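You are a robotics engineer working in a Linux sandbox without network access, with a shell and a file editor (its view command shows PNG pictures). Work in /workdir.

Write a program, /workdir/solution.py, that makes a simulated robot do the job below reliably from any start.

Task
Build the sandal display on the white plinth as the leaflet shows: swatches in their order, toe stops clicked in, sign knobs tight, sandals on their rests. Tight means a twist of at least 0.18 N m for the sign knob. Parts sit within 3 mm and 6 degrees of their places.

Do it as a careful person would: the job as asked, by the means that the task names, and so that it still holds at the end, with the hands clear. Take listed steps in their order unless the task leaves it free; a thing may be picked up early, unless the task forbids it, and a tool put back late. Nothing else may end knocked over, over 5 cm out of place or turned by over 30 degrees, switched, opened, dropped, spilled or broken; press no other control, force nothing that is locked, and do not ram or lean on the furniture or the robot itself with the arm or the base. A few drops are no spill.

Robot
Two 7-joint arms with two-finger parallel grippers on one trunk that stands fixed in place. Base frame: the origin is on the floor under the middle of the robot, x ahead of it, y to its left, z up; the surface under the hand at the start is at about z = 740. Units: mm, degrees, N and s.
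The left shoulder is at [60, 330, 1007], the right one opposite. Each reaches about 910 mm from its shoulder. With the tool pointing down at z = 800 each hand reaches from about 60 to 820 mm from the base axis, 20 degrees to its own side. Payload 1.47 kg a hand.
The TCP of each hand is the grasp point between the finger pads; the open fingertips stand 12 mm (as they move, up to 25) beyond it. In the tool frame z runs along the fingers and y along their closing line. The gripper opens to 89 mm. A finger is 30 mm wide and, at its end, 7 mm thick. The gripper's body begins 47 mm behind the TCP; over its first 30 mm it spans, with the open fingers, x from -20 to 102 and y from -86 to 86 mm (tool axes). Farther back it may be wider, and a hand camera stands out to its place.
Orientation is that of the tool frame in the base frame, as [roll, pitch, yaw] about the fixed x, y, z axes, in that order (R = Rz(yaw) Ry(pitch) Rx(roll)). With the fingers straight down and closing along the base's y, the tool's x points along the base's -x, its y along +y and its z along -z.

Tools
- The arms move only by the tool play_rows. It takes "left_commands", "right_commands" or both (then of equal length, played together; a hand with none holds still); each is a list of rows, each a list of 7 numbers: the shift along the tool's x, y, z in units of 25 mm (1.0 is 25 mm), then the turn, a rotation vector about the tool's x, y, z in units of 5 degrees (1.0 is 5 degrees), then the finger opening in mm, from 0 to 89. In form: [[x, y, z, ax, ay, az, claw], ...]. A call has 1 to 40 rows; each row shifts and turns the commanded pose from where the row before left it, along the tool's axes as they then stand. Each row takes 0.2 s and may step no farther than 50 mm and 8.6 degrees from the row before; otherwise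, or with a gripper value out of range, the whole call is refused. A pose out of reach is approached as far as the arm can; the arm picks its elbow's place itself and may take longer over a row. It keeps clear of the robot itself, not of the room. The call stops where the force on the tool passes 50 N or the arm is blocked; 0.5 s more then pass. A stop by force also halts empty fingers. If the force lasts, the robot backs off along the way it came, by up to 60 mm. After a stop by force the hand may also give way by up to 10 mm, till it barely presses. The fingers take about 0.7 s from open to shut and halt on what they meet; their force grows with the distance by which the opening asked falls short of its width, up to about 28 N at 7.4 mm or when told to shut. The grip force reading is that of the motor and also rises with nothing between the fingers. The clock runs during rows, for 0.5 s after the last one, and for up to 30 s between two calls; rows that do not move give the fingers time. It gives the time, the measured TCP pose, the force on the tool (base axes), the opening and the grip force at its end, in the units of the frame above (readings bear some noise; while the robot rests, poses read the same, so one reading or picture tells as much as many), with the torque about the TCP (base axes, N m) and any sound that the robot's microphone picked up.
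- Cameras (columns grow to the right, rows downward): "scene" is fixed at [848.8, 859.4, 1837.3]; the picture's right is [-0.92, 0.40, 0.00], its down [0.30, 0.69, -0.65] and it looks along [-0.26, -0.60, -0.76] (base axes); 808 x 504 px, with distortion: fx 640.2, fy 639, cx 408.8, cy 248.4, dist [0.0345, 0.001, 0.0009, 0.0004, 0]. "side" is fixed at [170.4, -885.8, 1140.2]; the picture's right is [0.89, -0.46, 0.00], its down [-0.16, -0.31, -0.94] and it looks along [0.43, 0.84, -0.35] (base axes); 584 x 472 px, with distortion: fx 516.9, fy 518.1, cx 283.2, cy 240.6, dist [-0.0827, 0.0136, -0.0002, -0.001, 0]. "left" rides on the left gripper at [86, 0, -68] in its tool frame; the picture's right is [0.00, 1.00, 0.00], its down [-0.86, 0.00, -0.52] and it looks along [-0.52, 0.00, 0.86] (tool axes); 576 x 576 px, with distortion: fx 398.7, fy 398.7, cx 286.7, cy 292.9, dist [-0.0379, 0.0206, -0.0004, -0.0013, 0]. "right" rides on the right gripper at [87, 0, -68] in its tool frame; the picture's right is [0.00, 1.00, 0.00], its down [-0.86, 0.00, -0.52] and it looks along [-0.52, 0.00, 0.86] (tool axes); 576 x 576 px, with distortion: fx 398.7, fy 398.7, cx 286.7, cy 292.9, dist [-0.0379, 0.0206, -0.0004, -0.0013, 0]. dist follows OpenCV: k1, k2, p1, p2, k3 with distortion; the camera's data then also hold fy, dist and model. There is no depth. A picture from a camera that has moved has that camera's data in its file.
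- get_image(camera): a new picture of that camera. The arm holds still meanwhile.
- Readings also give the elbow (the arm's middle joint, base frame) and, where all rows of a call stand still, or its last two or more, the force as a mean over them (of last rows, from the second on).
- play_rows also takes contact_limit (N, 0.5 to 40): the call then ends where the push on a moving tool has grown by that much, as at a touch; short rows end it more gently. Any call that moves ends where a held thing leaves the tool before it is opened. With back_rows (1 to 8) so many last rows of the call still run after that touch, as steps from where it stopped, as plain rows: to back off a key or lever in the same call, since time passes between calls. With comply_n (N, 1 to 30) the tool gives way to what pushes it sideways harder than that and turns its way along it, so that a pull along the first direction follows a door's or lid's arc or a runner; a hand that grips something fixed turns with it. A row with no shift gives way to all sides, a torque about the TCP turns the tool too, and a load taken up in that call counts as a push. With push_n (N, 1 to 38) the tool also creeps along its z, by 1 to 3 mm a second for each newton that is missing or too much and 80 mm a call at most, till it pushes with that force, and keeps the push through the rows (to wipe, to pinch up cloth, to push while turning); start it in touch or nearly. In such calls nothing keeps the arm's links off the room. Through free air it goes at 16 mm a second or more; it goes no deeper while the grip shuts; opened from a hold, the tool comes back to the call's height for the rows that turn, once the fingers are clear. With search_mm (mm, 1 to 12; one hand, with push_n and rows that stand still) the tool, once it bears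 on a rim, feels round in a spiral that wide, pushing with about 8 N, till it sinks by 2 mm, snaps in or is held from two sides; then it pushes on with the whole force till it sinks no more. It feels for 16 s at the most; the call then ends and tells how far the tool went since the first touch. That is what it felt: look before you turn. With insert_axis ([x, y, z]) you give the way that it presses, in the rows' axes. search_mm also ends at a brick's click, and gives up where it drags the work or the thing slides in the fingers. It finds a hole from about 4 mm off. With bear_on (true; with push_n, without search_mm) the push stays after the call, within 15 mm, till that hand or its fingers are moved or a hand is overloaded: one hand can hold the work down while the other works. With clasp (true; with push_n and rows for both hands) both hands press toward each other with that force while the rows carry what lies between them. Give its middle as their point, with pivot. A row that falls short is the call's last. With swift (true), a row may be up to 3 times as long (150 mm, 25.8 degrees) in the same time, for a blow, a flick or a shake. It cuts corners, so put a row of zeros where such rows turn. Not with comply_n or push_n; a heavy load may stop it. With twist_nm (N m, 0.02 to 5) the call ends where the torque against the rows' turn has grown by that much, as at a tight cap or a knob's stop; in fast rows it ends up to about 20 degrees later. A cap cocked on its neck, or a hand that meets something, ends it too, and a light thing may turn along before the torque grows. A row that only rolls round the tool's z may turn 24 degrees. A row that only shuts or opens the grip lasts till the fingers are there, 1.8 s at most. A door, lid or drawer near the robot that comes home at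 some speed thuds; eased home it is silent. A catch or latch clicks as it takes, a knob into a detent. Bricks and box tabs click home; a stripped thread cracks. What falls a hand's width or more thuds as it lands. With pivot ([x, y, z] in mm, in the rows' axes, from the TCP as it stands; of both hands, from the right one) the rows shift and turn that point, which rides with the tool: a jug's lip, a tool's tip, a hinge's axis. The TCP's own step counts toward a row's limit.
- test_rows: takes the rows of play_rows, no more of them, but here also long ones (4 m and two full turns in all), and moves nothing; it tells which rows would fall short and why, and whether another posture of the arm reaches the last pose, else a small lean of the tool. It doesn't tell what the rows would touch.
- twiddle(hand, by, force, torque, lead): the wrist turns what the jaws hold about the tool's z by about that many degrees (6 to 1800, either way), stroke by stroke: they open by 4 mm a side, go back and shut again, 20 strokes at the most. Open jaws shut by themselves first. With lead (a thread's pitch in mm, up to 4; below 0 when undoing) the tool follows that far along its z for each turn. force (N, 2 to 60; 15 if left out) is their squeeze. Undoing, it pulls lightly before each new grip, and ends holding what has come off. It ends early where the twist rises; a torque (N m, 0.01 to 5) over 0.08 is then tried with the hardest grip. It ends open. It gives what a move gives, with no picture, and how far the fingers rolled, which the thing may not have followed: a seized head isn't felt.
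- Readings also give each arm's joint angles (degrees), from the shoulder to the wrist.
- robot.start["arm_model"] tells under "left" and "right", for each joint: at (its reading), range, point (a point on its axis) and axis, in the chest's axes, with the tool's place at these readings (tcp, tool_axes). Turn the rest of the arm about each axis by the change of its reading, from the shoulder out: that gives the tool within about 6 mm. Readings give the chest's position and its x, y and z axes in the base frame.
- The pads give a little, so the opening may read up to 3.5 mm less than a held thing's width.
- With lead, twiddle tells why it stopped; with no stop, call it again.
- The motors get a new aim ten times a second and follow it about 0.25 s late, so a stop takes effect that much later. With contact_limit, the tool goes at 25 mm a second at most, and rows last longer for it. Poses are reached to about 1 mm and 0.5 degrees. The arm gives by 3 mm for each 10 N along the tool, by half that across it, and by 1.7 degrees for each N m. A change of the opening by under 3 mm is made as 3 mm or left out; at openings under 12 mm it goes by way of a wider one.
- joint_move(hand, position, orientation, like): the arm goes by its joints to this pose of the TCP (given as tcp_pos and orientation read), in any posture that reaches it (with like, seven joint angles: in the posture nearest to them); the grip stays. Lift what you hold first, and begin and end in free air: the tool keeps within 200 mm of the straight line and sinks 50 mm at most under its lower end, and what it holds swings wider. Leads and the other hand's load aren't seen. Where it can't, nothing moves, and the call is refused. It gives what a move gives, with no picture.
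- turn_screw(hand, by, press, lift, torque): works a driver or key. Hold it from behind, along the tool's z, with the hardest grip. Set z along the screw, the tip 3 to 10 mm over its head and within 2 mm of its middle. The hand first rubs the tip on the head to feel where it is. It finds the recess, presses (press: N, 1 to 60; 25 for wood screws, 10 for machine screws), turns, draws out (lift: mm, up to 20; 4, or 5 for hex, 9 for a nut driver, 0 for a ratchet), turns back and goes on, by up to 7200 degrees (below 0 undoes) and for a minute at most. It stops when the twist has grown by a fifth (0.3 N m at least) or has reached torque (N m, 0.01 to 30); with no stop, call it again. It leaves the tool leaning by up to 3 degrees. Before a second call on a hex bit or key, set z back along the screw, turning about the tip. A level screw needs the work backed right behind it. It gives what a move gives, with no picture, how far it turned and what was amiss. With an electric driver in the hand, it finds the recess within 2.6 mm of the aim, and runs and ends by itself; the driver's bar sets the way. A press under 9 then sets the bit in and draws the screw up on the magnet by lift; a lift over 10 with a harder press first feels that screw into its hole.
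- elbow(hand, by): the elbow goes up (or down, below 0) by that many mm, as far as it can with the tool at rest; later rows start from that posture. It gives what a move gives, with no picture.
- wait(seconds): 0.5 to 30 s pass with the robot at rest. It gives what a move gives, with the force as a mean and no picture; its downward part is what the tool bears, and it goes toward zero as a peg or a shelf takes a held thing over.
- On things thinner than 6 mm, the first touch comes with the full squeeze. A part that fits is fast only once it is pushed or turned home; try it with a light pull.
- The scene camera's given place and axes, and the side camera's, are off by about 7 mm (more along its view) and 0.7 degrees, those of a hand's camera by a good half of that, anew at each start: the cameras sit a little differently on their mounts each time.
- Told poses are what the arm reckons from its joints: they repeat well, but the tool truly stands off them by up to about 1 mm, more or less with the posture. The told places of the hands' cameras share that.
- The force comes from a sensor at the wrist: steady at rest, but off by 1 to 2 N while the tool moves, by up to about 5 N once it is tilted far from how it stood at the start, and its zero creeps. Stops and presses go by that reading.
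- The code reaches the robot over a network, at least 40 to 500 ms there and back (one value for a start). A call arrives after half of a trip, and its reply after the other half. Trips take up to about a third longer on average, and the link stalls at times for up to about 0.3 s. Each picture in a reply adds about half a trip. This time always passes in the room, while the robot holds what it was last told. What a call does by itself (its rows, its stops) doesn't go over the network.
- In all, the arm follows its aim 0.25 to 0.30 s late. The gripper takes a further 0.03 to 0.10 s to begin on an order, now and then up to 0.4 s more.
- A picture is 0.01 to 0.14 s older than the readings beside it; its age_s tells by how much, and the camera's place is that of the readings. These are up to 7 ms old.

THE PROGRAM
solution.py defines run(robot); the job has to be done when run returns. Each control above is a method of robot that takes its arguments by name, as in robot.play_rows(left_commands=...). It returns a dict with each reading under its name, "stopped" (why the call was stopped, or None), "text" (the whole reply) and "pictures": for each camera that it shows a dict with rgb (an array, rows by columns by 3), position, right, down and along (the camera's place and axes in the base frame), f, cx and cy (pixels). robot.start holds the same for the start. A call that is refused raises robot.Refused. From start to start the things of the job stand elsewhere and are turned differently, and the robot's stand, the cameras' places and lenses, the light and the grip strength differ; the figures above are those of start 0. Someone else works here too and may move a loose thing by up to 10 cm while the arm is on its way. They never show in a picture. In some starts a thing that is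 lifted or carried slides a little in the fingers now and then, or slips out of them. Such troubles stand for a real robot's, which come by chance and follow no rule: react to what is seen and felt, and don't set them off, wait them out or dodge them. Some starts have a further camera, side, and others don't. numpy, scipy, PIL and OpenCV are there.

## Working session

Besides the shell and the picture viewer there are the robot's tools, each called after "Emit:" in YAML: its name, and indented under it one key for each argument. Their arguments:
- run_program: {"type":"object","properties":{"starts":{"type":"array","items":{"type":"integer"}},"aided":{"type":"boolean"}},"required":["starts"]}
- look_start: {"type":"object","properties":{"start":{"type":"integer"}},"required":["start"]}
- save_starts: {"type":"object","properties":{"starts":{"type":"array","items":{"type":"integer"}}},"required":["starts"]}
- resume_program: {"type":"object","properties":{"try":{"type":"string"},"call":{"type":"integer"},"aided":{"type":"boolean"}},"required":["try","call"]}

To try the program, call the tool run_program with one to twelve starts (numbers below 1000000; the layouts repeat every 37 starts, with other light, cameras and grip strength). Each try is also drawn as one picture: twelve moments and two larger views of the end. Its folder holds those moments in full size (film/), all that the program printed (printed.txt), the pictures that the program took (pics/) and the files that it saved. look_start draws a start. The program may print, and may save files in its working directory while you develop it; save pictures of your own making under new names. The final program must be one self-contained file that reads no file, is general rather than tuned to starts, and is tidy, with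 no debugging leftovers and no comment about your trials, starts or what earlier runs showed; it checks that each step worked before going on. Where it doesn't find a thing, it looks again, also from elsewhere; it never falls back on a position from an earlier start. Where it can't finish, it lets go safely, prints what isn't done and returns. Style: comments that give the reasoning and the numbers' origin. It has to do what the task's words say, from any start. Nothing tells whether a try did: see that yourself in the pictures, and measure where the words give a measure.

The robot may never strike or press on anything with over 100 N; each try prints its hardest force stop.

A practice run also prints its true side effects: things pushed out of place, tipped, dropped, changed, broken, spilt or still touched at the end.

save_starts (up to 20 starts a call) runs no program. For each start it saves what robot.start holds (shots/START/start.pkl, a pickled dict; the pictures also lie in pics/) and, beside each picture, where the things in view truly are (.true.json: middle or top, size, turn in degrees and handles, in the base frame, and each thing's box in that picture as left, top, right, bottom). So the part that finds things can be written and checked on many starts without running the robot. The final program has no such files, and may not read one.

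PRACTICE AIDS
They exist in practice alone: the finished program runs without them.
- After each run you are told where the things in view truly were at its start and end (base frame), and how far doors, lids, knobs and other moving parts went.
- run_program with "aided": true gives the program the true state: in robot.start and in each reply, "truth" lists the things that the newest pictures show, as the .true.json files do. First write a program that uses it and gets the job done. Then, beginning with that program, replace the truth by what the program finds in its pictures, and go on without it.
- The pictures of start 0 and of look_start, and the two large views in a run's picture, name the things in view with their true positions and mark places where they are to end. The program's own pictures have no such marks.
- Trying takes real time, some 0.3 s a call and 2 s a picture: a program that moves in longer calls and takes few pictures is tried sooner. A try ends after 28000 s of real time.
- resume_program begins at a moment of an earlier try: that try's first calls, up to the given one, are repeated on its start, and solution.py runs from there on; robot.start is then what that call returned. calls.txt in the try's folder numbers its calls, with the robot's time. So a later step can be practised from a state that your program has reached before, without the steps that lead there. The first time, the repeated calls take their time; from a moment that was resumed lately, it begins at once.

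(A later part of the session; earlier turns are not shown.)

```bash
cd /workdir; cat src/j_builder.py src/z_run.py
```

```text
# ----------------------------------------------------------------------------------------------
# Building: the leaflet's steps, with the two-handed press of a toe stop and the turning of a knob.
# ----------------------------------------------------------------------------------------------

COLOURS = ('blue', 'red', 'green', 'black', 'yellow')
SIDES = {1: 'left', -1: 'right'}
POST_HEIGHT = {1: 55.0, -1: 85.0}      # the leaflet has the short post on the left
SLOT_DEPTH = 12.0
SIGN_Z, ROD_TOP = 134.5, 205.0         # on the poles' shoulders
KNOB_Z, THREAD = 190.5, 6.0            # a knob's foot when tight, and how far it is screwed down (pitch 1 mm)
SAG = pose((-0.6, 0, 1.3), spin(Y * -5))       # a rest hangs toe down by the play of its tenon
STOP_PROUD = 2.8                       # a toe stop's shoulder over the rest before it clicks
TIGHT = 0.24                           # N m: the 0.18 asked for, and the torque reading's scatter twice over


class Builder(Porter):
    def __init__(self, robot):
        super().__init__(robot)
        self.swatches = {colour: swatch(colour) for colour in COLOURS}
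        self.holder, self.ticket, self.sign = holder(), ticket(), sign()
        self.posts = {1: post('short post', POST_HEIGHT[1]), -1: post('long post', POST_HEIGHT[-1])}
        self.rests, self.stops, self.poles, self.knobs = (
            {side: make(f'{word} {name}') for side, word in SIDES.items()}
            for make, name in ((rest, 'shoe rest'), (stop, 'toe stop'), (pole, 'sign pole'), (knob, 'sign knob')))
        self.sandals = {side: sandal(f'{word} sandal', side) for side, word in SIDES.items()}
        groups = (self.swatches, self.posts, self.rests, self.stops, self.poles, self.knobs, self.sandals)
        self.parts = [self.holder, self.ticket, self.sign] + [part for group in groups for part in group.values()]
        self.order = COLOURS

    def steps(self):
        """The leaflet's steps in their order, as words and what does them."""
        steps = [('finding the plinth and the parts, and reading the leaflet', self.take_stock)]
        steps += [(f'swatch {k + 1} of 5', functools.partial(self.set_swatch, k)) for k in range(len(WELLS))]
        steps += [('ticket holder', self.set_holder), ('ticket', self.set_ticket)]
        for words, work in (('post', self.set_post), ('shoe rest', self.set_rest), ('toe stop', self.set_stop),
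                            ('sign pole', self.set_pole), ('sign', None), ('sign knob', self.set_knob),
                            ('sandal', self.set_sandal)):
            steps += [(f'{word} {words}', functools.partial(work, side)) for side, word in SIDES.items()] if work else [
                (words, self.set_sign)]
        return steps

    def take_stock(self):
        views = self.find_kit()
        # These come standing in their racks; each is looked at before it is gripped.
        racked = [(self.ticket, pose((-143.3, 407, -13), spin(Y * 3)))]
        for side in SIDES:
            racked += [(self.posts[side], pose((20, side * RACK_Y, -14))), (self.poles[side], pose((75, side * RACK_Y, -14))),
                       (self.stops[side], pose((-35, side * RACK_Y, 6)))]
        for part, T in racked:
            part.pose, part.sure = self.kit @ T, True
        for group in ([*self.rests.values(), *self.sandals.values(), self.sign],
                      [part for part in self.swatches.values() if part.colour != 'black'],
                      [self.holder, self.swatches['black'], *self.knobs.values()]):
            self.spot(group, views)
        for pair in (self.rests, self.knobs):
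            leftward = [0 if part.pose is None else part.pose[1, 3] - self.kit[1, 3] for part in pair.values()]
            if leftward[0] < leftward[1]:
                pair[1].pose, pair[-1].pose = pair[-1].pose, pair[1].pose
        self.unseen = self.unseen[:0]
        self.order = self.read_leaflet(COLOURS)

    def on_plinth(self, part, x, y, z, depth, **options):
        return Place(self.kit @ pose((x, y, z)) @ part.alike(), depth, **options)

    def set_swatch(self, k):
        part = self.swatches[self.order[k]]
        self.bring(part, self.on_plinth(part, *WELLS[k], -SEAT_DEPTH, SEAT_DEPTH))

    def set_holder(self):
        self.bring(self.holder, self.on_plinth(self.holder, *RECESS, -SEAT_DEPTH, SEAT_DEPTH, fine=True))

    def set_ticket(self):
        """It keeps its print toward the robot, as it has in its stand."""
        self.bring(self.ticket, Place(pose((0, 0, 26 - SLOT_DEPTH))[None], SLOT_DEPTH, self.holder))

    def set_post(self, side):
        self.bring(self.posts[side], self.on_plinth(self.posts[side], 0, side * POST_Y, 0, 22.5))

    def rest_place(self, side):
        return self.on_plinth(self.rests[side], 0, side * POST_Y, POST_HEIGHT[side], 18, settles=SAG)

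    def set_rest(self, side):
        self.rests[side].play = (0.5, 0.5, 0.3, 0.7, 0.7, 5)
        self.bring(self.rests[side], self.rest_place(side))

    def set_stop(self, side):
        part, base, snaps = self.stops[side], self.rests[side], self.link.snaps
        loose = Place(pose(TOE_HOLE + Z * STOP_PROUD) @ part.alike(), 8.5 - STOP_PROUD, base, wobbly=True)
        for _ in range(3):
            self.bring(part, loose)
            if self.link.snaps == snaps:
                self.click(part, base, self.rest_place(side).goals()[0])
            if self.link.snaps > snaps:
                self.square(base, self.rest_place(side))
                part.pose = base.pose @ pose(TOE_HOLE)
                return
            part.sure = False
        raise Trouble(f'the {part.name} does not click in')

    def fingertip_poses(self, arm, point, normal, leans, obstacles):
        """Poses in which the shut fingers touch a point of a face with their lowest edge, the easiest first."""
        rolls, leans = np.reshape(np.meshgrid(np.arange(-165, 166, 15), leans), (2, -1))
        axes = tool_axes(arm.bearing(point) + rolls, leans)
        tips = oblong(15, 7, fingertip(0)) @ np.swapaxes(axes, 1, 2)
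        heights = tips @ normal
        touching = heights < heights.min(1, keepdims=True) + 2
        contact = (tips * touching[..., None]).sum(1) / touching.sum(1, keepdims=True)
        tools = pose(point - contact + normal * (contact @ normal - heights.min(1))[:, None], axes)
        gaps, strain = np.transpose([arm.room(shifted(tools, Z * up), hand_boxes(0), obstacles) for up in (8, APPROACH)], (1, 0, 2))
        cost = np.where(gaps.min(0) > 4, 10 * strain.max(0) + 0.1 * np.abs(leans) + np.abs(rolls) / 60, np.inf)
        return [(cost[k], tools[k]) for k in np.argsort(cost) if np.isfinite(cost[k])]

    def pressing_poses(self, stop_top, heel, normal, without):
        """Which arm presses and which holds down, and their poses: the easiest pairs that keep clear of each other."""
        pairs, around = [], self.surroundings(without)
        for presser in self.arms:
            helper = self.other(presser)
            for cost, tool in self.fingertip_poses(presser, stop_top, Z, (0,), around)[:10]:
                taken = grown(np.vstack([presser.body(shifted(tool, Z * up), hand_boxes(0)) for up in (0, 30)]), 20)
                for more, other in self.fingertip_poses(helper, heel, normal, (0, 15, 25, 35, -15, -25), np.vstack([around, taken]))[:2]:
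                    pairs.append((cost + more, presser, tool, helper, other))
        return [pair[1:] for pair in sorted(pairs, key=lambda pair: pair[0])]

    def click(self, part, base, level):
        """Press a toe stop home. The toe hangs free, so the other hand holds the heel down meanwhile."""
        level = pose(level[:3, 3], spin(Z * yaw_of(base.pose)))
        top, heel = apply(level, [TOE_HOLE + Z * (24 + STOP_PROUD), (90, 0, rest_top(90))])
        normal = level[:3, :3] @ spin(Y * -REST_SLOPE) @ Z
        for presser, tool, helper, other in self.pressing_poses(top, heel, normal, [part, base])[:8]:
            try:
                self.use(presser)
                self.go(presser, shifted(tool, Z * 30), 0.0)
                self.go(helper, shifted(other, Z * 30), 0.0)
                break
            except Trouble as trouble:
                log('  click poses', trouble)  #DEV
        else:
            raise Trouble(f'the hands find no room to press the {part.name} in')
        hands, homes = (presser, helper), [shifted(tool, Z * 1.5), other]
        helper.straight_to(other, mm=2.5)
        helper.settle(other)
        presser.straight_to(homes[0], mm=6, contact_limit=TOUCH)
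        presser.settle(pose((*tool[:2, 3], presser.tool()[2, 3]), tool[:3, :3]))
        zeros, aimed, snaps = [arm.read('contact_force')[2] for arm in hands], np.zeros((2, 3)), self.link.snaps

        def both(shifts, count):
            rows = {f'{arm.name}_commands': arm.shift_rows(by, np.linalg.norm(by) / count * 1.001)[:count] + arm.still(2)
                    for arm, by in zip(hands, shifts)}
            return self.link.call('play_rows', **rows)['stopped']

        # Each arm gives by about 0.6 mm for each newton, and sideways too. The steps make up for
        # that, so that the rest stays level. The robot would break off at 50 N.
        for _ in range(24):
            forces = [arm.read('contact_force')[2] - zero for arm, zero in zip(hands, zeros)]
            log('  press', np.round(forces, 1), [(arm.tool() - home)[:3, 3] for arm, home in zip(hands, homes)], self.link.snaps - snaps)  #DEV
            if self.link.snaps > snaps or forces[0] > 39:
                break
            shifts = 0.7 * np.array([(home - arm.tool())[:3, 3] for arm, home in zip(hands, homes)])
            shifts[0, 2] = -2.5
            shifts[1, 2] = np.clip(shifts[1, 2] - 2.0 * (forces[0] > 1.5), -4, 1) * (forces[1] < 42)
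            aimed += shifts
            if both(shifts, 2):
                aimed[:] = 0
                break
        both(-aimed + [Z * 4, Z * 0.01], 8)
        presser.straight_to(shifted(tool, Z * 30))
        helper.shift(Z * 14, mm=2)
        helper.straight_to(shifted(other, Z * 30))
        self.park(helper)

    def square(self, part, place):
        """Turn a rest straight on its post, if need be, by shutting the fingers on it."""
        for _ in range(3):
            points = apply(part.pose, [(-130, 0, 5), (0, 0, 26), (90, 0, 42)])
            arm = self.use(self.nearer(part.middle()))
            if not self.confirm(part, self.look(arm, points, 290, from_new_side([], 0), [part]), part.play):
                raise Trouble(f'the {part.name} is no longer on its post')
            askew = wrap(yaw_of(part.pose) - yaw_of(self.kit))
            log('askew', askew, truth_error(part))  #DEV
            if abs(askew) < 1.2:
                return
            seen, part.pose = part.pose, place.goals()[0] @ place.settles
            errand = self.plan(part, Place(part.pose[None]))
            if not errand:
                part.pose = seen
                break
            tool = part.pose @ errand.grip.tool
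            errand.arm.follow(errand.way, errand.opening)
            errand.arm.straight_to(tool, mm=6, contact_limit=6)
            errand.arm.settle(tool)
            errand.arm.grip(0)
            errand.arm.grip(errand.opening)
            self.withdraw(errand.arm)
        if not place.has(part):
            raise Trouble(f'the {part.name} stays askew')

    def set_pole(self, side):
        self.bring(self.poles[side], self.on_plinth(self.poles[side], POLE_X, side * POLE_Y, 0, 27))

    def set_sign(self):
        self.sign.play = (1.5, 1.5, 0.2, 0.2, 1, 0.7)
        self.bring(self.sign, self.on_plinth(self.sign, POLE_X, 0, SIGN_Z, ROD_TOP - SIGN_Z, wobbly=True))

    def set_knob(self, side):
        part = self.knobs[side]
        end = np.sign(self.sign.pose[:3, 1] @ self.kit[:3, 1]) * side * POLE_Y
        loose = pose((0, end, KNOB_Z + THREAD - SIGN_Z)) @ part.alike()
        self.bring(part, Place(loose, ROD_TOP - KNOB_Z - THREAD, self.sign, wobbly=True, fine=True))
        self.tighten(part)

    def stroke_for(self, part):
        """An arm over a knob, and the stroke that it has: the tool's pose at its start, and its angle.

        Where the knob is too far for an upright hand, the hand leans and circles round it."""
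        foot, obstacles = part.pose[:3, 3], self.surroundings([part])
        rolls = np.arange(160, -161, -8)
        for lean, arm in itertools.product((0, 10, 20, 30, 38), sorted(self.arms, key=lambda a: abs(a.shoulder[1] - foot[1]))):
            axes = tool_axes(arm.bearing(foot) + rolls, lean)
            tools = pose(foot + Z * (3.5 + 15 * np.sin(np.radians(lean))) - fingertip(27) * axes[..., 2], axes)
            posture = Posture(arm.shoulder, tools)
            free = arm.room(shifted(tools, Z * -THREAD), hand_boxes(27, 37), obstacles)[0] > 1.8
            free &= (posture.stretch < 632) & (np.abs(posture.roll) < 165)
            runs = [list(run) for good, run in itertools.groupby(range(len(rolls)), free.__getitem__) if good]
            run = max(runs, key=len, default=[])
            while len(run) > 11:
                way = self.way_to(self.use(arm), backed(tools[run[0]], APPROACH), 37.0)
                if way and arm.reaches(way + [Stance.near(tools[k], way[-1].heading + rolls[k] - rolls[run[0]]) for k in run[::3] + run[-1:]]):
                    arm.follow(way, 37.0)
                    log('stroke', arm.name, lean, rolls[run[0]], rolls[run[-1]])  #DEV
                    return arm, tools[run[0]], float(rolls[run[0]] - rolls[run[-1]])
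                run = run[2:-2]
        raise Trouble(f'no hand can turn the {part.name}')

    def tighten(self, part):
        """Screw a knob down, stroke by stroke, and then ease it on till the wrist feels it tight."""
        arm, start, stroke = self.stroke_for(part)
        before = part.pose
        if not self.confirm(part, self.snap(arm), (2, 2, 0.3, 0.2, 0.2, 1)):
            raise Trouble(f'the {part.name} is no longer on its rod')
        centre, start = part.pose[:3, 3], shifted(start, (part.pose - before)[:3, 3] * (1, 1, 0))

        def turn(degrees, per_row, still=1, **options):
            here, count = arm.tool(), max(1, int(np.ceil(abs(degrees) / per_row)))
            poses = np.array([turned(here, spin(Z * degrees * k / count), centre) for k in range(1, count + 1)])
            return arm.play(rows_through(here, poses, arm.opening) + arm.still(still), **options)

        def twist():
            return (arm.read('ft_torque') + np.cross(arm.tool()[:3, 3] - centre, arm.read('contact_force')) / 1000)[2]

        def gone():
            return heading - arm.stance().heading

        arm.straight_to(start, mm=6, contact_limit=6)
        heading, total, most, seated = arm.stance().heading, 0.0, 0.0, False
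        while most < TIGHT and total < 360 * (THREAD + 4):
            arm.settle(shifted(start, Z * -min(total / 360, THREAD)), 0.6)
            arm.play(arm.still(3))
            zero = twist()
            arm.grip(0)
            if not -4 < arm.width() - 26.8 < 2:
                break
            if not seated:
                seated = bool(turn(-stroke, ROW_DEGREES, twist_nm=0.1)['stopped'])
            log('  stroke', round(total), round(gone()), round(twist() - zero, 3), arm.read('contact_force'), (arm.tool() - start)[:3, 3], seated)  #DEV
            while seated and most < TIGHT and gone() < stroke - 4:
                turn(-4, 4, still=3)
                most = max(most, twist() - zero)
                log('  ease', round(gone()), round(twist() - zero, 3), arm.read('contact_force'))  #DEV
            total += gone()
            arm.grip(37)
            if most < TIGHT:
                turn(gone(), 24, swift=True)
        arm.grip(37)
        self.withdraw(arm)
        part.pose = shifted(part.pose, Z * -THREAD)
        if most < 0.2:
            raise Trouble(f'the {part.name} does not get tight')

    def set_sandal(self, side):
        on_slope = pose((0, 0, rest_top(0)), spin(Y * -REST_SLOPE))
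        self.bring(self.sandals[side], Place(on_slope[None], base=self.rests[side]))

    def clear_hands(self):
        for work in [self.recover] + [functools.partial(self.park, arm) for arm in self.arms]:
            try:
                work()
            except Trouble as trouble:
                print(f'While taking the hands away: {trouble}.')


def run(robot):
    builder = Builder(robot)
    steps = builder.steps()
    try:
        while steps:
            steps[0][1]()
            steps.pop(0)
    except Trouble as trouble:
        print(f'Stopped: {trouble}. Not done: {", ".join(words for words, _ in steps)}.')
    else:
        print('The sandal display is built.')
    builder.clear_hands()
```

```bash
cd /workdir; grep -v 'joints allow' runs/024_start131/log.txt | awk '$1>180' | cut -c1-260 | head -260
```

```text
 185  302.3   touch 8.4 of 8.0 [0.3 1.3 0.5]
 186  306.0   search 1.5 [-0.7 -0.8  1.5]
 187  307.4   seated 1.5 [-0.7 -0.8  1.5] [-0.2  1.7  1. ]
 190  310.3 confirm green swatch 0.76 131.15 [-0.5 -0.7  1. ] [-0.7 -0.6  0.9]
 190  310.3 miss green swatch 1.3 0.9 {err [-0.4  0.2  0.6] tilt 1/0 yaw -29/152}
 190  310.3 ===== 4 swatch 4 of 5
 201  327.3 examine black swatch [('black swatch', np.float64(0.67), 1), ('black swatch', np.float64(0.65), 1), ('right sign knob', np.float64(0.42), 2)]
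 201  327.3 doubles [188. 140.]
 201  327.3 located black swatch (array([ 160. , -357.1,   -3.6]), np.float64(1.0), np.float64(-144.9), '{err [-0.1  0.2  0.1] tilt 1/0 yaw -145/90}')
 201  327.3 miss black swatch 535.5 1.1 {err [-0.1  0.2  0.1] tilt 1/0 yaw -145/90}
 202  327.3 plan black swatch right 2.6 grip 26 [ 0.  0. 38.] 0 open 42.0 headings 34 30 way True
 205  333.7 confirm black swatch 0.65 222.13 [ 0.4 -0.4  0.1] [ 0.3 -0.   1.3]
 210  341.8 gripped black swatch 26.0 26 {err [ 0.3 -0.2  0.2] tilt 1/0 yaw 36/90}
 214  347.6 in hand black swatch 0.56 195 [ 0.2 -0.4 -0. ] [ 0.  -1.6 -0. ] {err [ 0.3 -1.  -0.4] tilt 0/1 yaw 29/83} {err [ 0.3 -0.5 -0.4] tilt 2/1 yaw 29/83}
 216  351.3   touch 7.5 of 8.0 [0.2 0.9 0.8]
 217  357.3   search 0.8 [-0.3 -0.4  0.8]
 218  358.8   seated 0.8 [-0.3 -0.2  0.8] [0.1 1.  0.7]
 221  361.8 confirm black swatch 0.76 137.16 [-0.5 -0.2  0.9] [ 0.5 -0.6  0.2]
 221  361.8 miss black swatch 1.1 0.7 {err [ 0.6 -0.3  0.5] tilt 1/0 yaw 30/83}
 221  361.8 ===== 5 swatch 5 of 5
 228  373.3     > elbow  ['right hand out of reach, approached as far as the arm can: row 1']
 229  373.3 examine yellow swatch [('yellow swatch', np.float64(0.72), 1), ('yellow swatch', np.float64(0.7), 2)]
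 229  373.3 doubles [188. 144.]
 229  373.3 located yellow swatch (array([185.7, -12.3,  -4. ]), np.float64(1.4), np.float64(8.8), '{err [ 0.6 -0.1 -0.3] tilt 1/0 yaw 9/-163}')
 229  373.3 miss yellow swatch 338.2 1.4 {err [ 0.6 -0.1 -0.3] tilt 1/0 yaw 9/-163}
 230  373.3 plan yellow swatch right 4.3 grip 26 [-4.   0.  38.9] 15 open 42.0 headings 149 148 way True
 233  378.1 confirm yellow swatch 0.78 236.2 [-0.7  0.6  0.4] [0.3 0.  2. ]
 236  383.6 gripped yellow swatch 26.0 26 {err [-0.1  0.5  0. ] tilt 1/0 yaw 161/-163}
 240  388.6 in hand yellow swatch 0.52 202 [-0.7  0.4  0.6] [-0. -0.  0.] {err [-0.5 -0.3 -0. ] tilt 0/1 yaw 165/-160} {err [ 0.4 -0.2 -0.4] tilt 0/1 yaw 165/-160}
 245  395.7   touch 6.9 of 8.0 [0.  1.1 0.3]
 246  400.7   search -0.1 [-0.3 -0.8 -0.1]
 247  402.2   seated -0.1 [-0.3 -0.8 -0.1] [0.2 1.  0.4]
 250  405.1 confirm yellow swatch 0.76 141.35 [-1.  -0.5  0.9] [-0.4  0.3  1.2]
 250  405.1 miss yellow swatch 1.3 0.5 {err [-0.7 -0.1  0.5] tilt 0/0 yaw 166/-161}
 250  405.1 ===== 6 ticket holder
 257  415.9 examine ticket holder [('ticket holder', np.float64(0.57), 92), ('ticket holder', np.float64(0.55), 88), ('ticket holder', np.float64(0.24), 77), ('black swatch', np.float64(0.41), 86), ('black swatch', np.float64(0.28), 96), ('right sign knob', np
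 257  415.9 doubles [137. 138. 136.  40.]
 260  421.3 examine ticket holder [('ticket holder', np.float64(0.52), 178), ('ticket holder', np.float64(0.59), 90), ('ticket holder', np.float64(0.19), 78), ('black swatch', np.float64(0.35), 86), ('black swatch', np.float64(0.17), 4), ('right sign knob', np
 260  421.3 doubles [365. 234. 248.  68.]
 260  421.3 located ticket holder (array([-142.9, -472.3,  -12.5]), np.float64(90.2), np.float64(112.7), '{err [ 0.4 -0.1  0. ] tilt 90/90 yaw 113/-170}')
 260  421.3 miss ticket holder 358.8 114.9 {err [ 0.4 -0.1  0. ] tilt 90/90 yaw 113/-170}
 261  421.3 plan ticket holder right 7.9 grip 50 [-18.7   0.   30.1] 55 open 66.0 headings -58 -96 way True
 264  434.3 confirm ticket holder 0.75 675.98 [-0.6  0.2 -0. ] [-0.4  0.1  0.1]
 267  440.1 gripped ticket holder 50.0 50 {err [-0.2  0.1  0.1] tilt 90/90 yaw -141/-170}
 272  447.9 in hand ticket holder 0.81 657 [-1.9  0.   0.3] [-0.  -1.2  0. ] {err [ 0.5 -0.7 -0.8] tilt 0/0 yaw -30/-119} {err [-0.2 -0.3 -2.5] tilt 1/0 yaw -30/-119}
 277  455.2   touch -1.7 of 0.0 [0.4 1.1 1.2]
 277  455.2   seated -1.7 [-0.7  0.4 -1.7] [0.4 1.1 1.2]
 280  458.1 confirm ticket holder 0.75 675.66 [-0.7  0.7 -0.2] [0.5 0.1 0.8]
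 280  458.1 miss ticket holder 161.9 28.9 {err [-0.4 -0.5 -0.6] tilt 0/0 yaw -29/-119}
 281  458.1 plan ticket holder right 2.3 grip 24 [ 0.   0.  38.3] 0 open 40.0 headings 61 90 way True
 285  465.1 confirm ticket holder 0.78 606.39 [ 0.5  0.3 -0. ] [ 0.3 -0.2 -0.1]
 287  469.5 gripped ticket holder 24.0 24 {err [ 0.1 -0.3 -0.7] tilt 1/0 yaw -29/-119}
 291  472.8 in hand ticket holder 0.64 495 [-0.8 -0.1 -0. ] [-0.  -1.4  0.1] {err [ 0.3  0.2 -0.8] tilt 0/2 yaw -0/-90} {err [ 0.2 -0.5 -0.7] tilt 2/2 yaw -0/-90}
 296  479.7   touch 7.4 of 8.0 [0.1 0.8 0.7]
 297  485.3   search -0.3 [ 0.5 -2.5 -0.3]
 298  486.7   seated -0.3 [ 0.5 -2.5 -0.3] [0.2 0.6 0.8]
 301  489.7 confirm ticket holder 0.86 533.86 [ 0.6 -1.3  0.4] [ 2.3  0.1 -0.4]
 301  489.7 miss ticket holder 1.9 2.3 {err [-0.  -0.7 -0. ] tilt 2/0 yaw -1/-90}
 301  489.7 ===== 7 ticket
 301  489.7 miss ticket 524.1 3.7 {err [ 2.1  1.1 -0.3] tilt 3/4 yaw -0/-90}
 302  489.7 plan ticket right 2.5 grip 2 [ -0.  -12.3  47.3] 30 open 18.0 headings 108 137 way True
 305  494.2 confirm ticket 0.69 145.37 [-1.6 -1.4  0. ] [ 0.  -0.5  0.2]
 308  499.8 gripped ticket 1.6 2 {err [ 0.4 -0.3 -0.3] tilt 3/4 yaw -0/-90}
 312  504.7 in hand ticket 0.56 52 [-0.3 -0.2 -0.2] [-0.   0.3 -0.1] {err [ 0.6 -0.2  0. ] tilt 2/2 yaw -1/-91} {err [ 0.4 -0.5  0.1] tilt 3/2 yaw -1/-91}
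 312  504.7 confirm ticket holder 0.61 146.28 [-0.1  0.3  0. ] [-0.  -0.   0.2]
 316  511.0   touch 6.0 of 12.0 [0.  0.9 0.3]
 318  530.1   seated 1.6 [ 0.7 -1.3  1.6] [-0.1  4.   8.6]
 321  533.4 confirm ticket 0.71 242.76 [-0.1  1.4  0.1] [-0.5 -0.1  0.8]
 321  533.4 miss ticket 1.6 0.9 {err [-0.3  0.2 -1. ] tilt 2/1 yaw 0/-89}
 321  533.4 ===== 8 left post
 321  533.4 miss short post 360.8 0.0 {err [2.4 0.2 0.2] tilt 0/0 yaw -0/90}
 322  533.4 plan short post right 11.0 grip 16 [-17.9   0.   58.9] 45 open 32.0 headings 113 145 way True
 325  539.0 confirm short post 0.66 279.77 [-1.9 -0.3  0. ] [ 0.2  0.3 -0.8]
 331  548.0 gripped short post 16.0 16 {err [ 0.6 -0.2  0.3] tilt 0/0 yaw 89/90}
 335  553.1 in hand short post 0.69 225 [ 1.5  0.2 -0.9] [ 0.1 -0.7  0.1] {err [ 0.1 -0.5 -1. ] tilt 0/1 yaw 90/89} {err [ 0.3 -0.1  0.7] tilt 1/1 yaw 90/89}
 338  557.8   touch 22.4 of 22.5 [-0.6  0.4  0.2]
 339  576.5   search 1.1 [1.1 0.6 1.1]
 340  577.7   seated 1.0 [1.1 0.7 1. ] [-0.6  0.5  1.1]
 343  580.6 confirm short post 0.69 281.09 [-0.6 -0.6  0. ] [-0.3  1.1  1.7]
 343  580.6 miss short post 0.4 2.1 {err [ 0.4 -0.1  0.2] tilt 1/0 yaw 91/90}
 343  580.6 ===== 9 right post
 343  580.6 miss long post 360.8 0.0 {err [-2.4  0.2  0. ] tilt 0/0 yaw -0/90}
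 344  580.6 plan long post right 2.5 grip 16 [-17.7   0.   87. ] 30 open 32.0 headings 112 122 way True
 347  586.5 confirm long post 0.69 278.8 [ 4.3 -0.2 -0. ] [-0.3 -1.  -0.6]
 351  593.2 gripped long post 16.0 16 {err [ 1.1  0.2 -0. ] tilt 1/0 yaw 89/90}
 355  599.0 in hand long post 0.62 234 [-0.2  0.   0.2] [0.1 1.8 0. ] {err [ 1.2  0.7 -0.7] tilt 0/1 yaw 90/91} {err [ 1.3  0.6 -0.9] tilt 2/1 yaw 90/91}
 360  606.2   touch 21.7 of 22.5 [-0.3  1.4  0.5]
 361  610.8   search -0.5 [ 1.9 -0.3 -0.5]
 362  612.1   seated -0.5 [ 1.9 -0.4 -0.5] [-0.2  0.8  0.8]
 365  615.0 confirm long post 0.71 283.67 [ 4.9 -1.8  0.3] [-1.1 -2.8  0.6]
 365  615.0 miss long post 2.5 3.1 {err [ 2.1 -0.5  0.3] tilt 3/0 yaw 90/90}
 365  615.0 ===== 10 left shoe rest
 373  625.9 examine left shoe rest [('left shoe rest', np.float64(0.6), 4), ('left shoe rest', np.float64(0.58), 4), ('left shoe rest', np.float64(0.38), 4), ('left shoe rest', np.float64(0.22), 169), ('left shoe rest', np.float64(0.18), 11)]
 373  625.9 located left shoe rest (array([-32.8, 324.7,  16.7]), np.float64(3.7), np.float64(-0.5), '{err [1.1 0.2 0.6] tilt 4/4 yaw -1/180}')
 373  625.9 miss left shoe rest 281.0 1.4 {err [1.1 0.2 0.6] tilt 4/4 yaw -1/180}
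 374  625.9 plan left shoe rest left 1.2 grip 54 [ 7.   0.  38.4] 0 open 70.0 headings 0 0 way True
 378  633.5 confirm left shoe rest 0.55 1227.17 [-0.3  0.4  0. ] [ 0.  -0.   0.3]
 380  638.5 gripped left shoe rest 54.0 54 {err [0.8 0.5 0.6] tilt 4/4 yaw -0/180}
 384  642.8 in hand left shoe rest 0.61 1132 [-0.2 -0.  -0.4] [-0.  -0.5  0. ] {err [0.2 0.8 0.6] tilt 0/0 yaw -0/180} {err [-0.   0.8  1. ] tilt 0/0 yaw -0/180}
 387  648.0   touch 12.0 of 18 [ 0.4  0.5 -1.1]
 388  649.8   seated 0.6 [-0.2  0.3  0.6] [ 0.2  0.5 -0.1]
 391  652.6 confirm left shoe rest 0.71 1151.1 [-1.  -0.2 -0.3] [-0.2  0.3 -0. ]
 391  652.6 miss left shoe rest 1.0 0.4 {err [0.9 0.2 0.6] tilt 5/5 yaw -0/180}
 391  652.6 ===== 11 right shoe rest
 400  665.3 examine right shoe rest [('right shoe rest', np.float64(0.54), 10), ('right shoe rest', np.float64(0.57), 4), ('right shoe rest', np.float64(0.2), 170), ('right shoe rest', np.float64(0.15), 10)]
 400  665.3 located right shoe rest (array([ -28.9, -325.4,   16.1]), np.float64(3.7), np.float64(-0.4), '{err [ 1.2  0.1 -0.2] tilt 4/4 yaw -0/180}')
 400  665.3 miss right shoe rest 289.4 1.4 {err [ 1.2  0.1 -0.2] tilt 4/4 yaw -0/180}
 401  665.3 plan right shoe rest right 0.6 grip 54 [ 7.   0.  38.4] 0 open 70.0 headings 1 0 way True
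 404  670.8 confirm right shoe rest 0.67 1240.64 [0.  0.  0.4] [0.1 0.  0. ]
 407  677.2 gripped right shoe rest 54.0 54 {err [1.2 0.1 0.2] tilt 4/4 yaw -0/180}
 411  681.5 in hand right shoe rest 0.74 972 [ 1.3  0.1 -0.9] [-0.  -0.5  0.1] {err [-0.4  0.2 -0.1] tilt 0/0 yaw -0/-180} {err [0.9 0.1 0.8] tilt 1/0 yaw -0/-180}
 416  689.0   touch 13.1 of 18 [-0.3  0.6 -0.6]
 418  708.3   seated 1.4 [ 0.6 -0.2  1.4] [0.  1.4 7.2]
 421  711.7 confirm right shoe rest 0.75 1213.04 [-1.5  0.2 -0.3] [0.3 0.3 0. ]
 421  711.7 miss right shoe rest 1.4 0.4 {err [0.9 0.4 0.6] tilt 5/5 yaw -0/-180}
 421  711.7 ===== 12 left toe stop
 421  711.7 miss left toe stop 375.3 4.7 
 422  711.7 plan left toe stop right 4.6 grip 12.7 [-9.6  0.  34. ] 38 open 28.7 headings 33 33 way True
 425  716.8 confirm left toe stop 0.51 101.2 [-1.9 -0.8  0. ] [-0.2 -0.2 -0.1]
 429  723.8 gripped left toe stop 12.8 12.7 
 433  728.5 in hand left toe stop 0.18 65 [1.4 0.  1.5] [ 0.  -1.8  0. ]  
 433  728.5 confirm left shoe rest 0.79 548.92 [ 0.1 -1.3  0.1] [-0.  -0.3 -0.1]
 438  736.1   touch -0.3 of 5.7 [-0.2  0.5 -0.2]
 438  736.1   seated -0.3 [ 0.2 -0.2 -0.3] [-0.2  0.5 -0.2]
 441  739.0 confirm left toe stop 0.61 100.46 [-0.1 -0.2 -0.1] [ 1.1 -0.3  0.2]
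 441  739.0 miss left toe stop 0.4 1.1 
 456  766.3   press [0. 0.] [array([-0.5, -0.1,  0.5]), array([0.3, 0.1, 0. ])] 0
 457  767.8   press [ 0.4 -0.1] [array([-0.7, -0.1, -1.3]), array([0.3, 0.1, 0. ])] 0
 458  769.3   press [0.8 1. ] [array([ 0.8,  0.1, -4. ]), array([0.4, 0. , 0.4])] 0
 459  770.9   press [3.  2.8] [array([ 0.2, -0.5, -5.4]), array([-0.3,  0.3,  1.2])] 0
 460  772.5   press [5.6 5.9] [array([ 0.3, -0.3, -5.6]), array([-0.3,  0.7,  1.1])] 0
 461  774.1   press [9.3 9.3] [array([ 0.7, -0.9, -5.6]), array([-0.1,  0.7,  0.8])] 0
 462  775.6   press [12.  12.8] [array([ 0.9, -1.1, -6.7]), array([-0.3,  0.7,  1.1])] 0
 463  777.2   press [14.6 16. ] [array([ 0.6, -0.9, -6.9]), array([-0. ,  1. ,  0.9])] 1
 473  793.0 confirm left shoe rest 0.79 790.86 [0. 1. 0.] [ 0.  -0.1  0. ]
 473  793.0 askew -0.07 {err [ 0.9 -0.1  0.6] tilt 5/5 yaw -0/180}
 473  793.0 ===== 13 right toe stop
 473  793.0 miss right toe stop 380.3 4.7 
 476  798.0 plan right toe stop right 8.3 grip 12.7 [ 0.   0.  32.4] 0 open 28.7 headings 30 27 way True
 479  801.7 confirm right toe stop 0.66 144.93 [ 2.7 -0.5 -0.1] [-0.2  0.4 -0.2]
 483  808.7 gripped right toe stop 12.8 12.7 
 487  813.4 in hand right toe stop 0.56 89 [-0.6  0.1 -0.3] [-0.  -3.4 -0. ]  
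 487  813.4 confirm right shoe rest 0.82 767.09 [ 0.1 -1.1  0.2] [-0.1 -0.5  0.2]
 490  818.5   touch -0.1 of 5.7 [-0.5  0.5 -0.2]
 490  818.5   seated -0.1 [-0.1 -0.5 -0.2] [-0.5  0.5 -0.2]
 493  821.5 confirm right toe stop 0.47 138.32 [ 1.   0.9 -0.1] [-0.9  1.1 -0.2]
 493  821.5 miss right toe stop 1.6 1.4 
 501  839.2   press [0. 0.] [array([-0.2, -0.3, -0.3]), array([-0. , -0.1,  0. ])] 0
 502  840.8   press [-0.2  0. ] [array([ 0.1,  0.1, -2.3]), array([-0.1, -0.1,  0. ])] 0
 503  842.4   press [1.8 1.9] [array([ 0.5,  0.3, -4.9]), array([-0.2,  0. ,  0.9])] 0
 504  843.9   press [4.5 5.2] [array([ 0.6,  0.1, -5.4]), array([-0.2, -0.5,  1.1])] 0
 505  845.5   press [7.5 8.1] [array([ 1.2,  0.8, -5.6]), array([ 0.3, -0.8,  1.3])] 0
 506  847.0   press [ 9.9 11.2] [array([ 0.9,  0.6, -6.6]), array([-0. , -0.6,  1.8])] 0
 507  848.6   press [12.4 14. ] [array([ 0.6,  0.7, -7.4]), array([-0. , -0.8,  1.7])] 1
 516  865.7 confirm right shoe rest 0.68 935.46 [-0.2  0.2 -0. ] [-0.3  0.2 -0.4]
 516  865.7 askew -0.21 {err [ 0.8 -0.3  0.7] tilt 5/5 yaw -1/180}
 516  865.7 ===== 14 left sign pole
 516  865.7 miss left sign pole 299.2 0.0 {err [ 2.3 -0.2  0.2] tilt 0/0 yaw -0/90}
 520  870.2 plan left sign pole left 10.4 grip 12 [ 12.7   0.  132. ] 30 open 28.0 headings 68 69 way True
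 524  876.3 confirm left sign pole 0.45 760.16 [-3.5 -3.   0.1] [0.3 1.2 1. ]
 528  883.3 gripped left sign pole 12.0 12 {err [ 1.  -3.7  0.3] tilt 1/0 yaw 91/90}
 532  887.8 in hand left sign pole 0.87 600 [0.3 0.1 0.3] [-0.3  1.4  0.2] {err [-0.7 -4.3  0.2] tilt 1/1 yaw 89/89} {err [-0.6 -4.2 -0.3] tilt 1/1 yaw 89/89}
 537  895.2   touch 21.4 of 27 [ 0.8  0.4 -0.7]
 539  900.6   seated -0.3 [ 0.4 -1.1 -0.3] [0.8 0.4 0. ]
 542  903.6 confirm left sign pole 0.74 787.68 [ 0.4 -0.2  0.5] [ 1.2 -0.5 -0.4]
 542  903.6 miss left sign pole 2.5 1.4 {err [-0.4 -2.9  0.7] tilt 1/0 yaw 89/90}
 542  903.6 ===== 15 right sign pole
 542  903.6 miss right sign pole 299.2 0.0 {err [-2.4 -0.2  0.1] tilt 0/0 yaw -0/90}
 545  908.0 plan right sign pole right 10.7 grip 12 [ 12.7   0.  132. ] 30 open 28.0 headings -72 -69 way True
 549  914.3 confirm right sign pole 0.64 733.81 [2.3 3.9 0.1] [-0.1  0.1  1. ]
 553  921.4 gripped right sign pole 12.0 12 {err [0.1 3.9 0.2] tilt 0/0 yaw -89/90}
 557  926.0 in hand right sign pole 0.77 600 [ 0.8  0.  -0.5] [ 0.2  1.8 -0.1] {err [ 0.1  3.4 -0.6] tilt 0/1 yaw -90/89} {err [ 0.   2.5 -0.5] tilt 2/1 yaw -90/89}
 562  933.1   touch 26.3 of 27 [0.2 0.5 0.1]
 563  943.3   search -0.3 [ 4.2  1.5 -0.3]
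 564  944.3   seated -0.3 [ 4.3  1.6 -0.3] [-0.8 -0.2  5. ]
 567  947.6 confirm right sign pole 0.57 886.78 [ 0.9 -5.7  0.4] [-3.  -0.   1.2]
 567  947.6 miss right sign pole 0.9 3.3 {err [-0.4 -0.9  0.3] tilt 3/0 yaw -89/90}
 567  947.6 ===== 16 sign
 576  961.7 examine sign [('sign', np.float64(0.87), 1), ('sign', np.float64(0.85), 1), ('sign', np.float64(0.61), 1)]
 576  961.7 doubles [679. 654.]
 576  961.7 located sign (array([156.6, 305.5,  12. ]), np.float64(0.7), np.float64(-0.3), '{err [ 0.4 -0.1 -0.3] tilt 1/0 yaw -0/-90}')
 576  961.7 miss sign 341.1 0.7 {err [ 0.4 -0.1 -0.3] tilt 1/0 yaw -0/-90}
 577  961.7 plan sign left 3.4 grip 14 [ 0.  40.6 58. ] 38 open 30.0 headings 61 69 way True
 580  966.9 confirm sign 0.75 917.65 [-0.7 -0.4  0.1] [-0.1  0.3  0. ]
 584  973.6 gripped sign 14.0 14 {err [-0.2 -0.5 -0.2] tilt 0/0 yaw -0/-90}
 588  978.9 in hand sign 0.54 254 [ 0.   0.2 -0.8] [0.2 0.1 0.3] {err [-1.  -1.5 -0.2] tilt 0/0 yaw -0/-90} {err [-0.8 -0.9  0.5] tilt 0/0 yaw -1/-90}
 593  986.2   touch 64.6 of 70.5 [ 0.7  0.8 -1.5]
 594  990.8   seated 1.2 [0.  0.  1.2] [0.6 0.9 0.1]
 597  993.7 confirm sign 0.76 897.32 [ 0.9 -0.3  0.5] [-0.1 -0.3  0.3]
 597  993.7 miss sign 0.9 0.4 {err [ 0.2 -0.8 -0.3] tilt 0/0 yaw -0/-90}
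 597  993.7 ===== 17 left sign knob
 604 1003.1 examine left sign knob [('left sign knob', np.float64(0.53), 52), ('black swatch', np.float64(0.47), 10), ('left sign knob', np.float64(0.52), 51)]
 604 1003.1 located left sign knob (array([-180.4,  414.3,  -11.8]), np.float64(52.0), np.float64(2.0), '')
 604 1003.1 miss left sign knob 487.1 51.7 
 605 1003.1 plan left sign knob left 11.8 grip 26.8 [17.9  0.  30.9] 45 open 42.8 headings 27 32 way True
 608 1012.0 confirm left sign knob 0.4 266.05 [-0.1  0.2 -0. ] [-0.1 -0.3 -5. ]
 613 1019.8 gripped left sign knob 27.2 26.8 
 619 1029.0 in hand left sign knob 0.17 234 [-0.9  0.  -0.3] [ 0.   1.6 -0. ]  
 621 1032.5   touch -0.7 of 0.0 [0.6 1.6 0.1]
 621 1032.5   seated -0.7 [ 0.9  0.4 -0.7] [0.6 1.6 0.1]
 624 1035.4 confirm left sign knob 0.29 280.59 [ 0.9  1.  -0.3] [-0.1 -0.7 -0.3]
 631 1044.5 examine left sign knob [('left sign knob', np.float64(0.47), 3), ('black swatch', np.float64(0.38), 17), ('left sign knob', np.float64(0.5), 2)]
 631 1044.5 located left sign knob (array([-104.2,  327.7,   -7.1]), np.float64(1.9), np.float64(48.7), '')
 631 1044.5 miss left sign knob 385.5 2.2 
 632 1044.5 plan left sign knob left 1.1 grip 26.8 [-4.4  0.  34.9] 10 open 42.8 headings 9 2 way True
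 635 1049.8 confirm left sign knob 0.46 266.07 [0.3 0.5 0.1] [-0.  -0.1 -0.5]
 637 1054.4 gripped left sign knob 27.6 26.8 
 641 1059.5 in hand left sign knob 0.67 253 [ 0.1  0.  -0.2] [0.  1.2 0. ]  
 641 1059.5 confirm sign 0.78 791.22 [-1.7  0.9 -0. ] [-0.   0.7 -0.1]
 643 1063.3   touch 2.0 of 8.5 [ 0.4  0.9 -0.4]
 644 1064.9   seated -0.6 [-0.2  0.7 -0.6] [0.3 1.6 2.5]
 647 1067.8 confirm left sign knob 0.72 270.48 [ 0.9 -0.   0.6] [-0.  -0.3 -0.5]
 647 1067.8 miss left sign knob 1.0 0.3 
 651 1072.9 stroke left 10 72 -72
 652 1072.9 confirm left sign knob 0.67 272.96 [-0.   0.3  0.1] [0. 0. 0.]
 659 1086.7   stroke 0 144 -0.0 [ 0.5  1.  -0.2] [ 2.3  7.6 -0.5] False
 666 1102.5   stroke 144 144 0.03 [-0.3  1.1  0. ] [ 2.4  8.2 -0.8] False
 673 1117.5   stroke 289 144 0.02 [ 0.1  0.7 -0.1] [ 1.8  7.3 -1.7] False
 679 1131.5   stroke 433 144 0.03 [-0.1  1.2 -0.2] [ 4.   7.7 -1.3] False
 686 1146.5   stroke 577 144 0.04 [-0.5  0.8  0.1] [ 2.2  9.  -1.9] False
 693 1161.3   stroke 721 144 0.04 [-0.8  1.3 -0.2] [ 3.3  7.7 -2.3] False
 699 1175.4   stroke 865 144 0.03 [-0.2  1.3 -0.1] [ 2.7  7.6 -1.2] False
 706 1190.3   stroke 1010 144 0.05 [-0.5  1.1 -0.2] [ 3.4  7.6 -2.9] False
 714 1206.5   stroke 1154 145 0.04 [-0.1  0.9 -0.1] [ 2.2  8.8 -2.7] False
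 722 1222.2   stroke 1298 144 0.05 [-1.2  1.5  0.7] [ 2.5  8.8 -3.7] False
 730 1239.0   stroke 1442 145 0.04 [-0.2  1.2  0. ] [ 2.5  7.4 -4.1] False
 737 1253.5   stroke 1587 144 0.04 [0.  1.  0.2] [ 2.3  7.7 -4.4] False
 743 1267.4   stroke 1731 144 0.05 [-1.   1.2  0. ] [ 3.5  6.7 -5. ] False
 750 1283.2   stroke 1875 144 0.01 [-0.4  0.   0.3] [ 2.9  8.9 -5.6] False
 757 1299.7   stroke 2019 144 0.04 [0.1 0.6 0. ] [ 3.1  7.8 -5.7] False
 765 1311.7   stroke 2163 7 -0.12 [-0.5  2.5  0.7] [-0.2  0.3 -5.6] True
 766 1313.2   ease 11 0.08 [0.3 1.7 0.5]
 767 1314.9   ease 15 0.1 [0.1 1.  0.2]
 768 1316.4   ease 19 0.1 [0.  1.3 0.2]
 769 1317.9   ease 23 0.14 [0.  0.9 0.3]
 770 1319.5   ease 27 0.13 [-0.1  1.2  0.1]
 771 1321.0   ease 31 0.13 [0.1 1.2 0.1]
 772 1322.6   ease 35 0.12 [0.  1.4 0. ]
 773 1324.2   ease 39 0.11 [-0.1  0.9 -0.1]
 774 1325.7   ease 43 0.17 [0.3 0.5 0.1]
 775 1327.3   ease 47 0.17 [0.2 1.  0. ]
 776 1328.8   ease 50 0.19 [0.1 1.2 0.4]
 777 1330.4   ease 54 0.27 [-0.2  0.8  0.3]
 780 1334.5 ===== 18 right sign knob
 789 1346.9 examine right sign knob [('right sign knob', np.float64(0.22), 17), ('ticket holder', np.float64(0.16), 5), ('black swatch', np.float64(0.36), 81), ('right sign knob', np.float64(0.42), 86)]
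 789 1346.9 located right sign knob (array([ -77.8, -455.6,  -11.2]), np.float64(85.5), np.float64(91.3), '')
 789 1346.9 miss right sign knob 457.3 85.7 
 790 1346.9 plan right sign knob right 4.6 grip 26.8 [-20.7   0.   27.5] 55 open 42.8 headings -63 -64 way True
 793 1354.1 confirm right sign knob 0.5 259.9 [-0.7  0.6  0.3] [0.3 0.  2.3]
 796 1359.8 gripped right sign knob 27.6 26.8 
 803 1371.2 in hand right sign knob 0.66 246 [ 0.3 -0.1 -2.9] [-0.  -6.8  0. ]  
 803 1371.2 confirm sign 0.69 284.49 [ 1.1  0.  -0. ] [ 0.  -0.8 -0.2]
 805 1375.3   touch 2.5 of 8.5 [-0.9  0.7  0.1]
 806 1377.2   seated 0.1 [ 0.8 -0.4  0.1] [-1.   0.6  0.3]
 809 1380.1 confirm right sign knob 0.71 261.84 [ 0.5 -0.4 -0. ] [-0.3 -0.1  0.3]
 809 1380.1 miss right sign knob 0.6 0.3 
 813 1388.9 stroke right 0 160 -160
 814 1388.9 confirm right sign knob 0.72 272.3 [ 0.8  0.6 -0. ] [0. 0. 0.]
 821 1409.5   stroke 0 320 0.01 [-0.2  0.8  0.1] [ 0.7 -0.1 -0.7] False
 827 1429.7   stroke 320 320 0.02 [-0.7  0.4 -0.1] [ 0.2  0.2 -0.8] False
```

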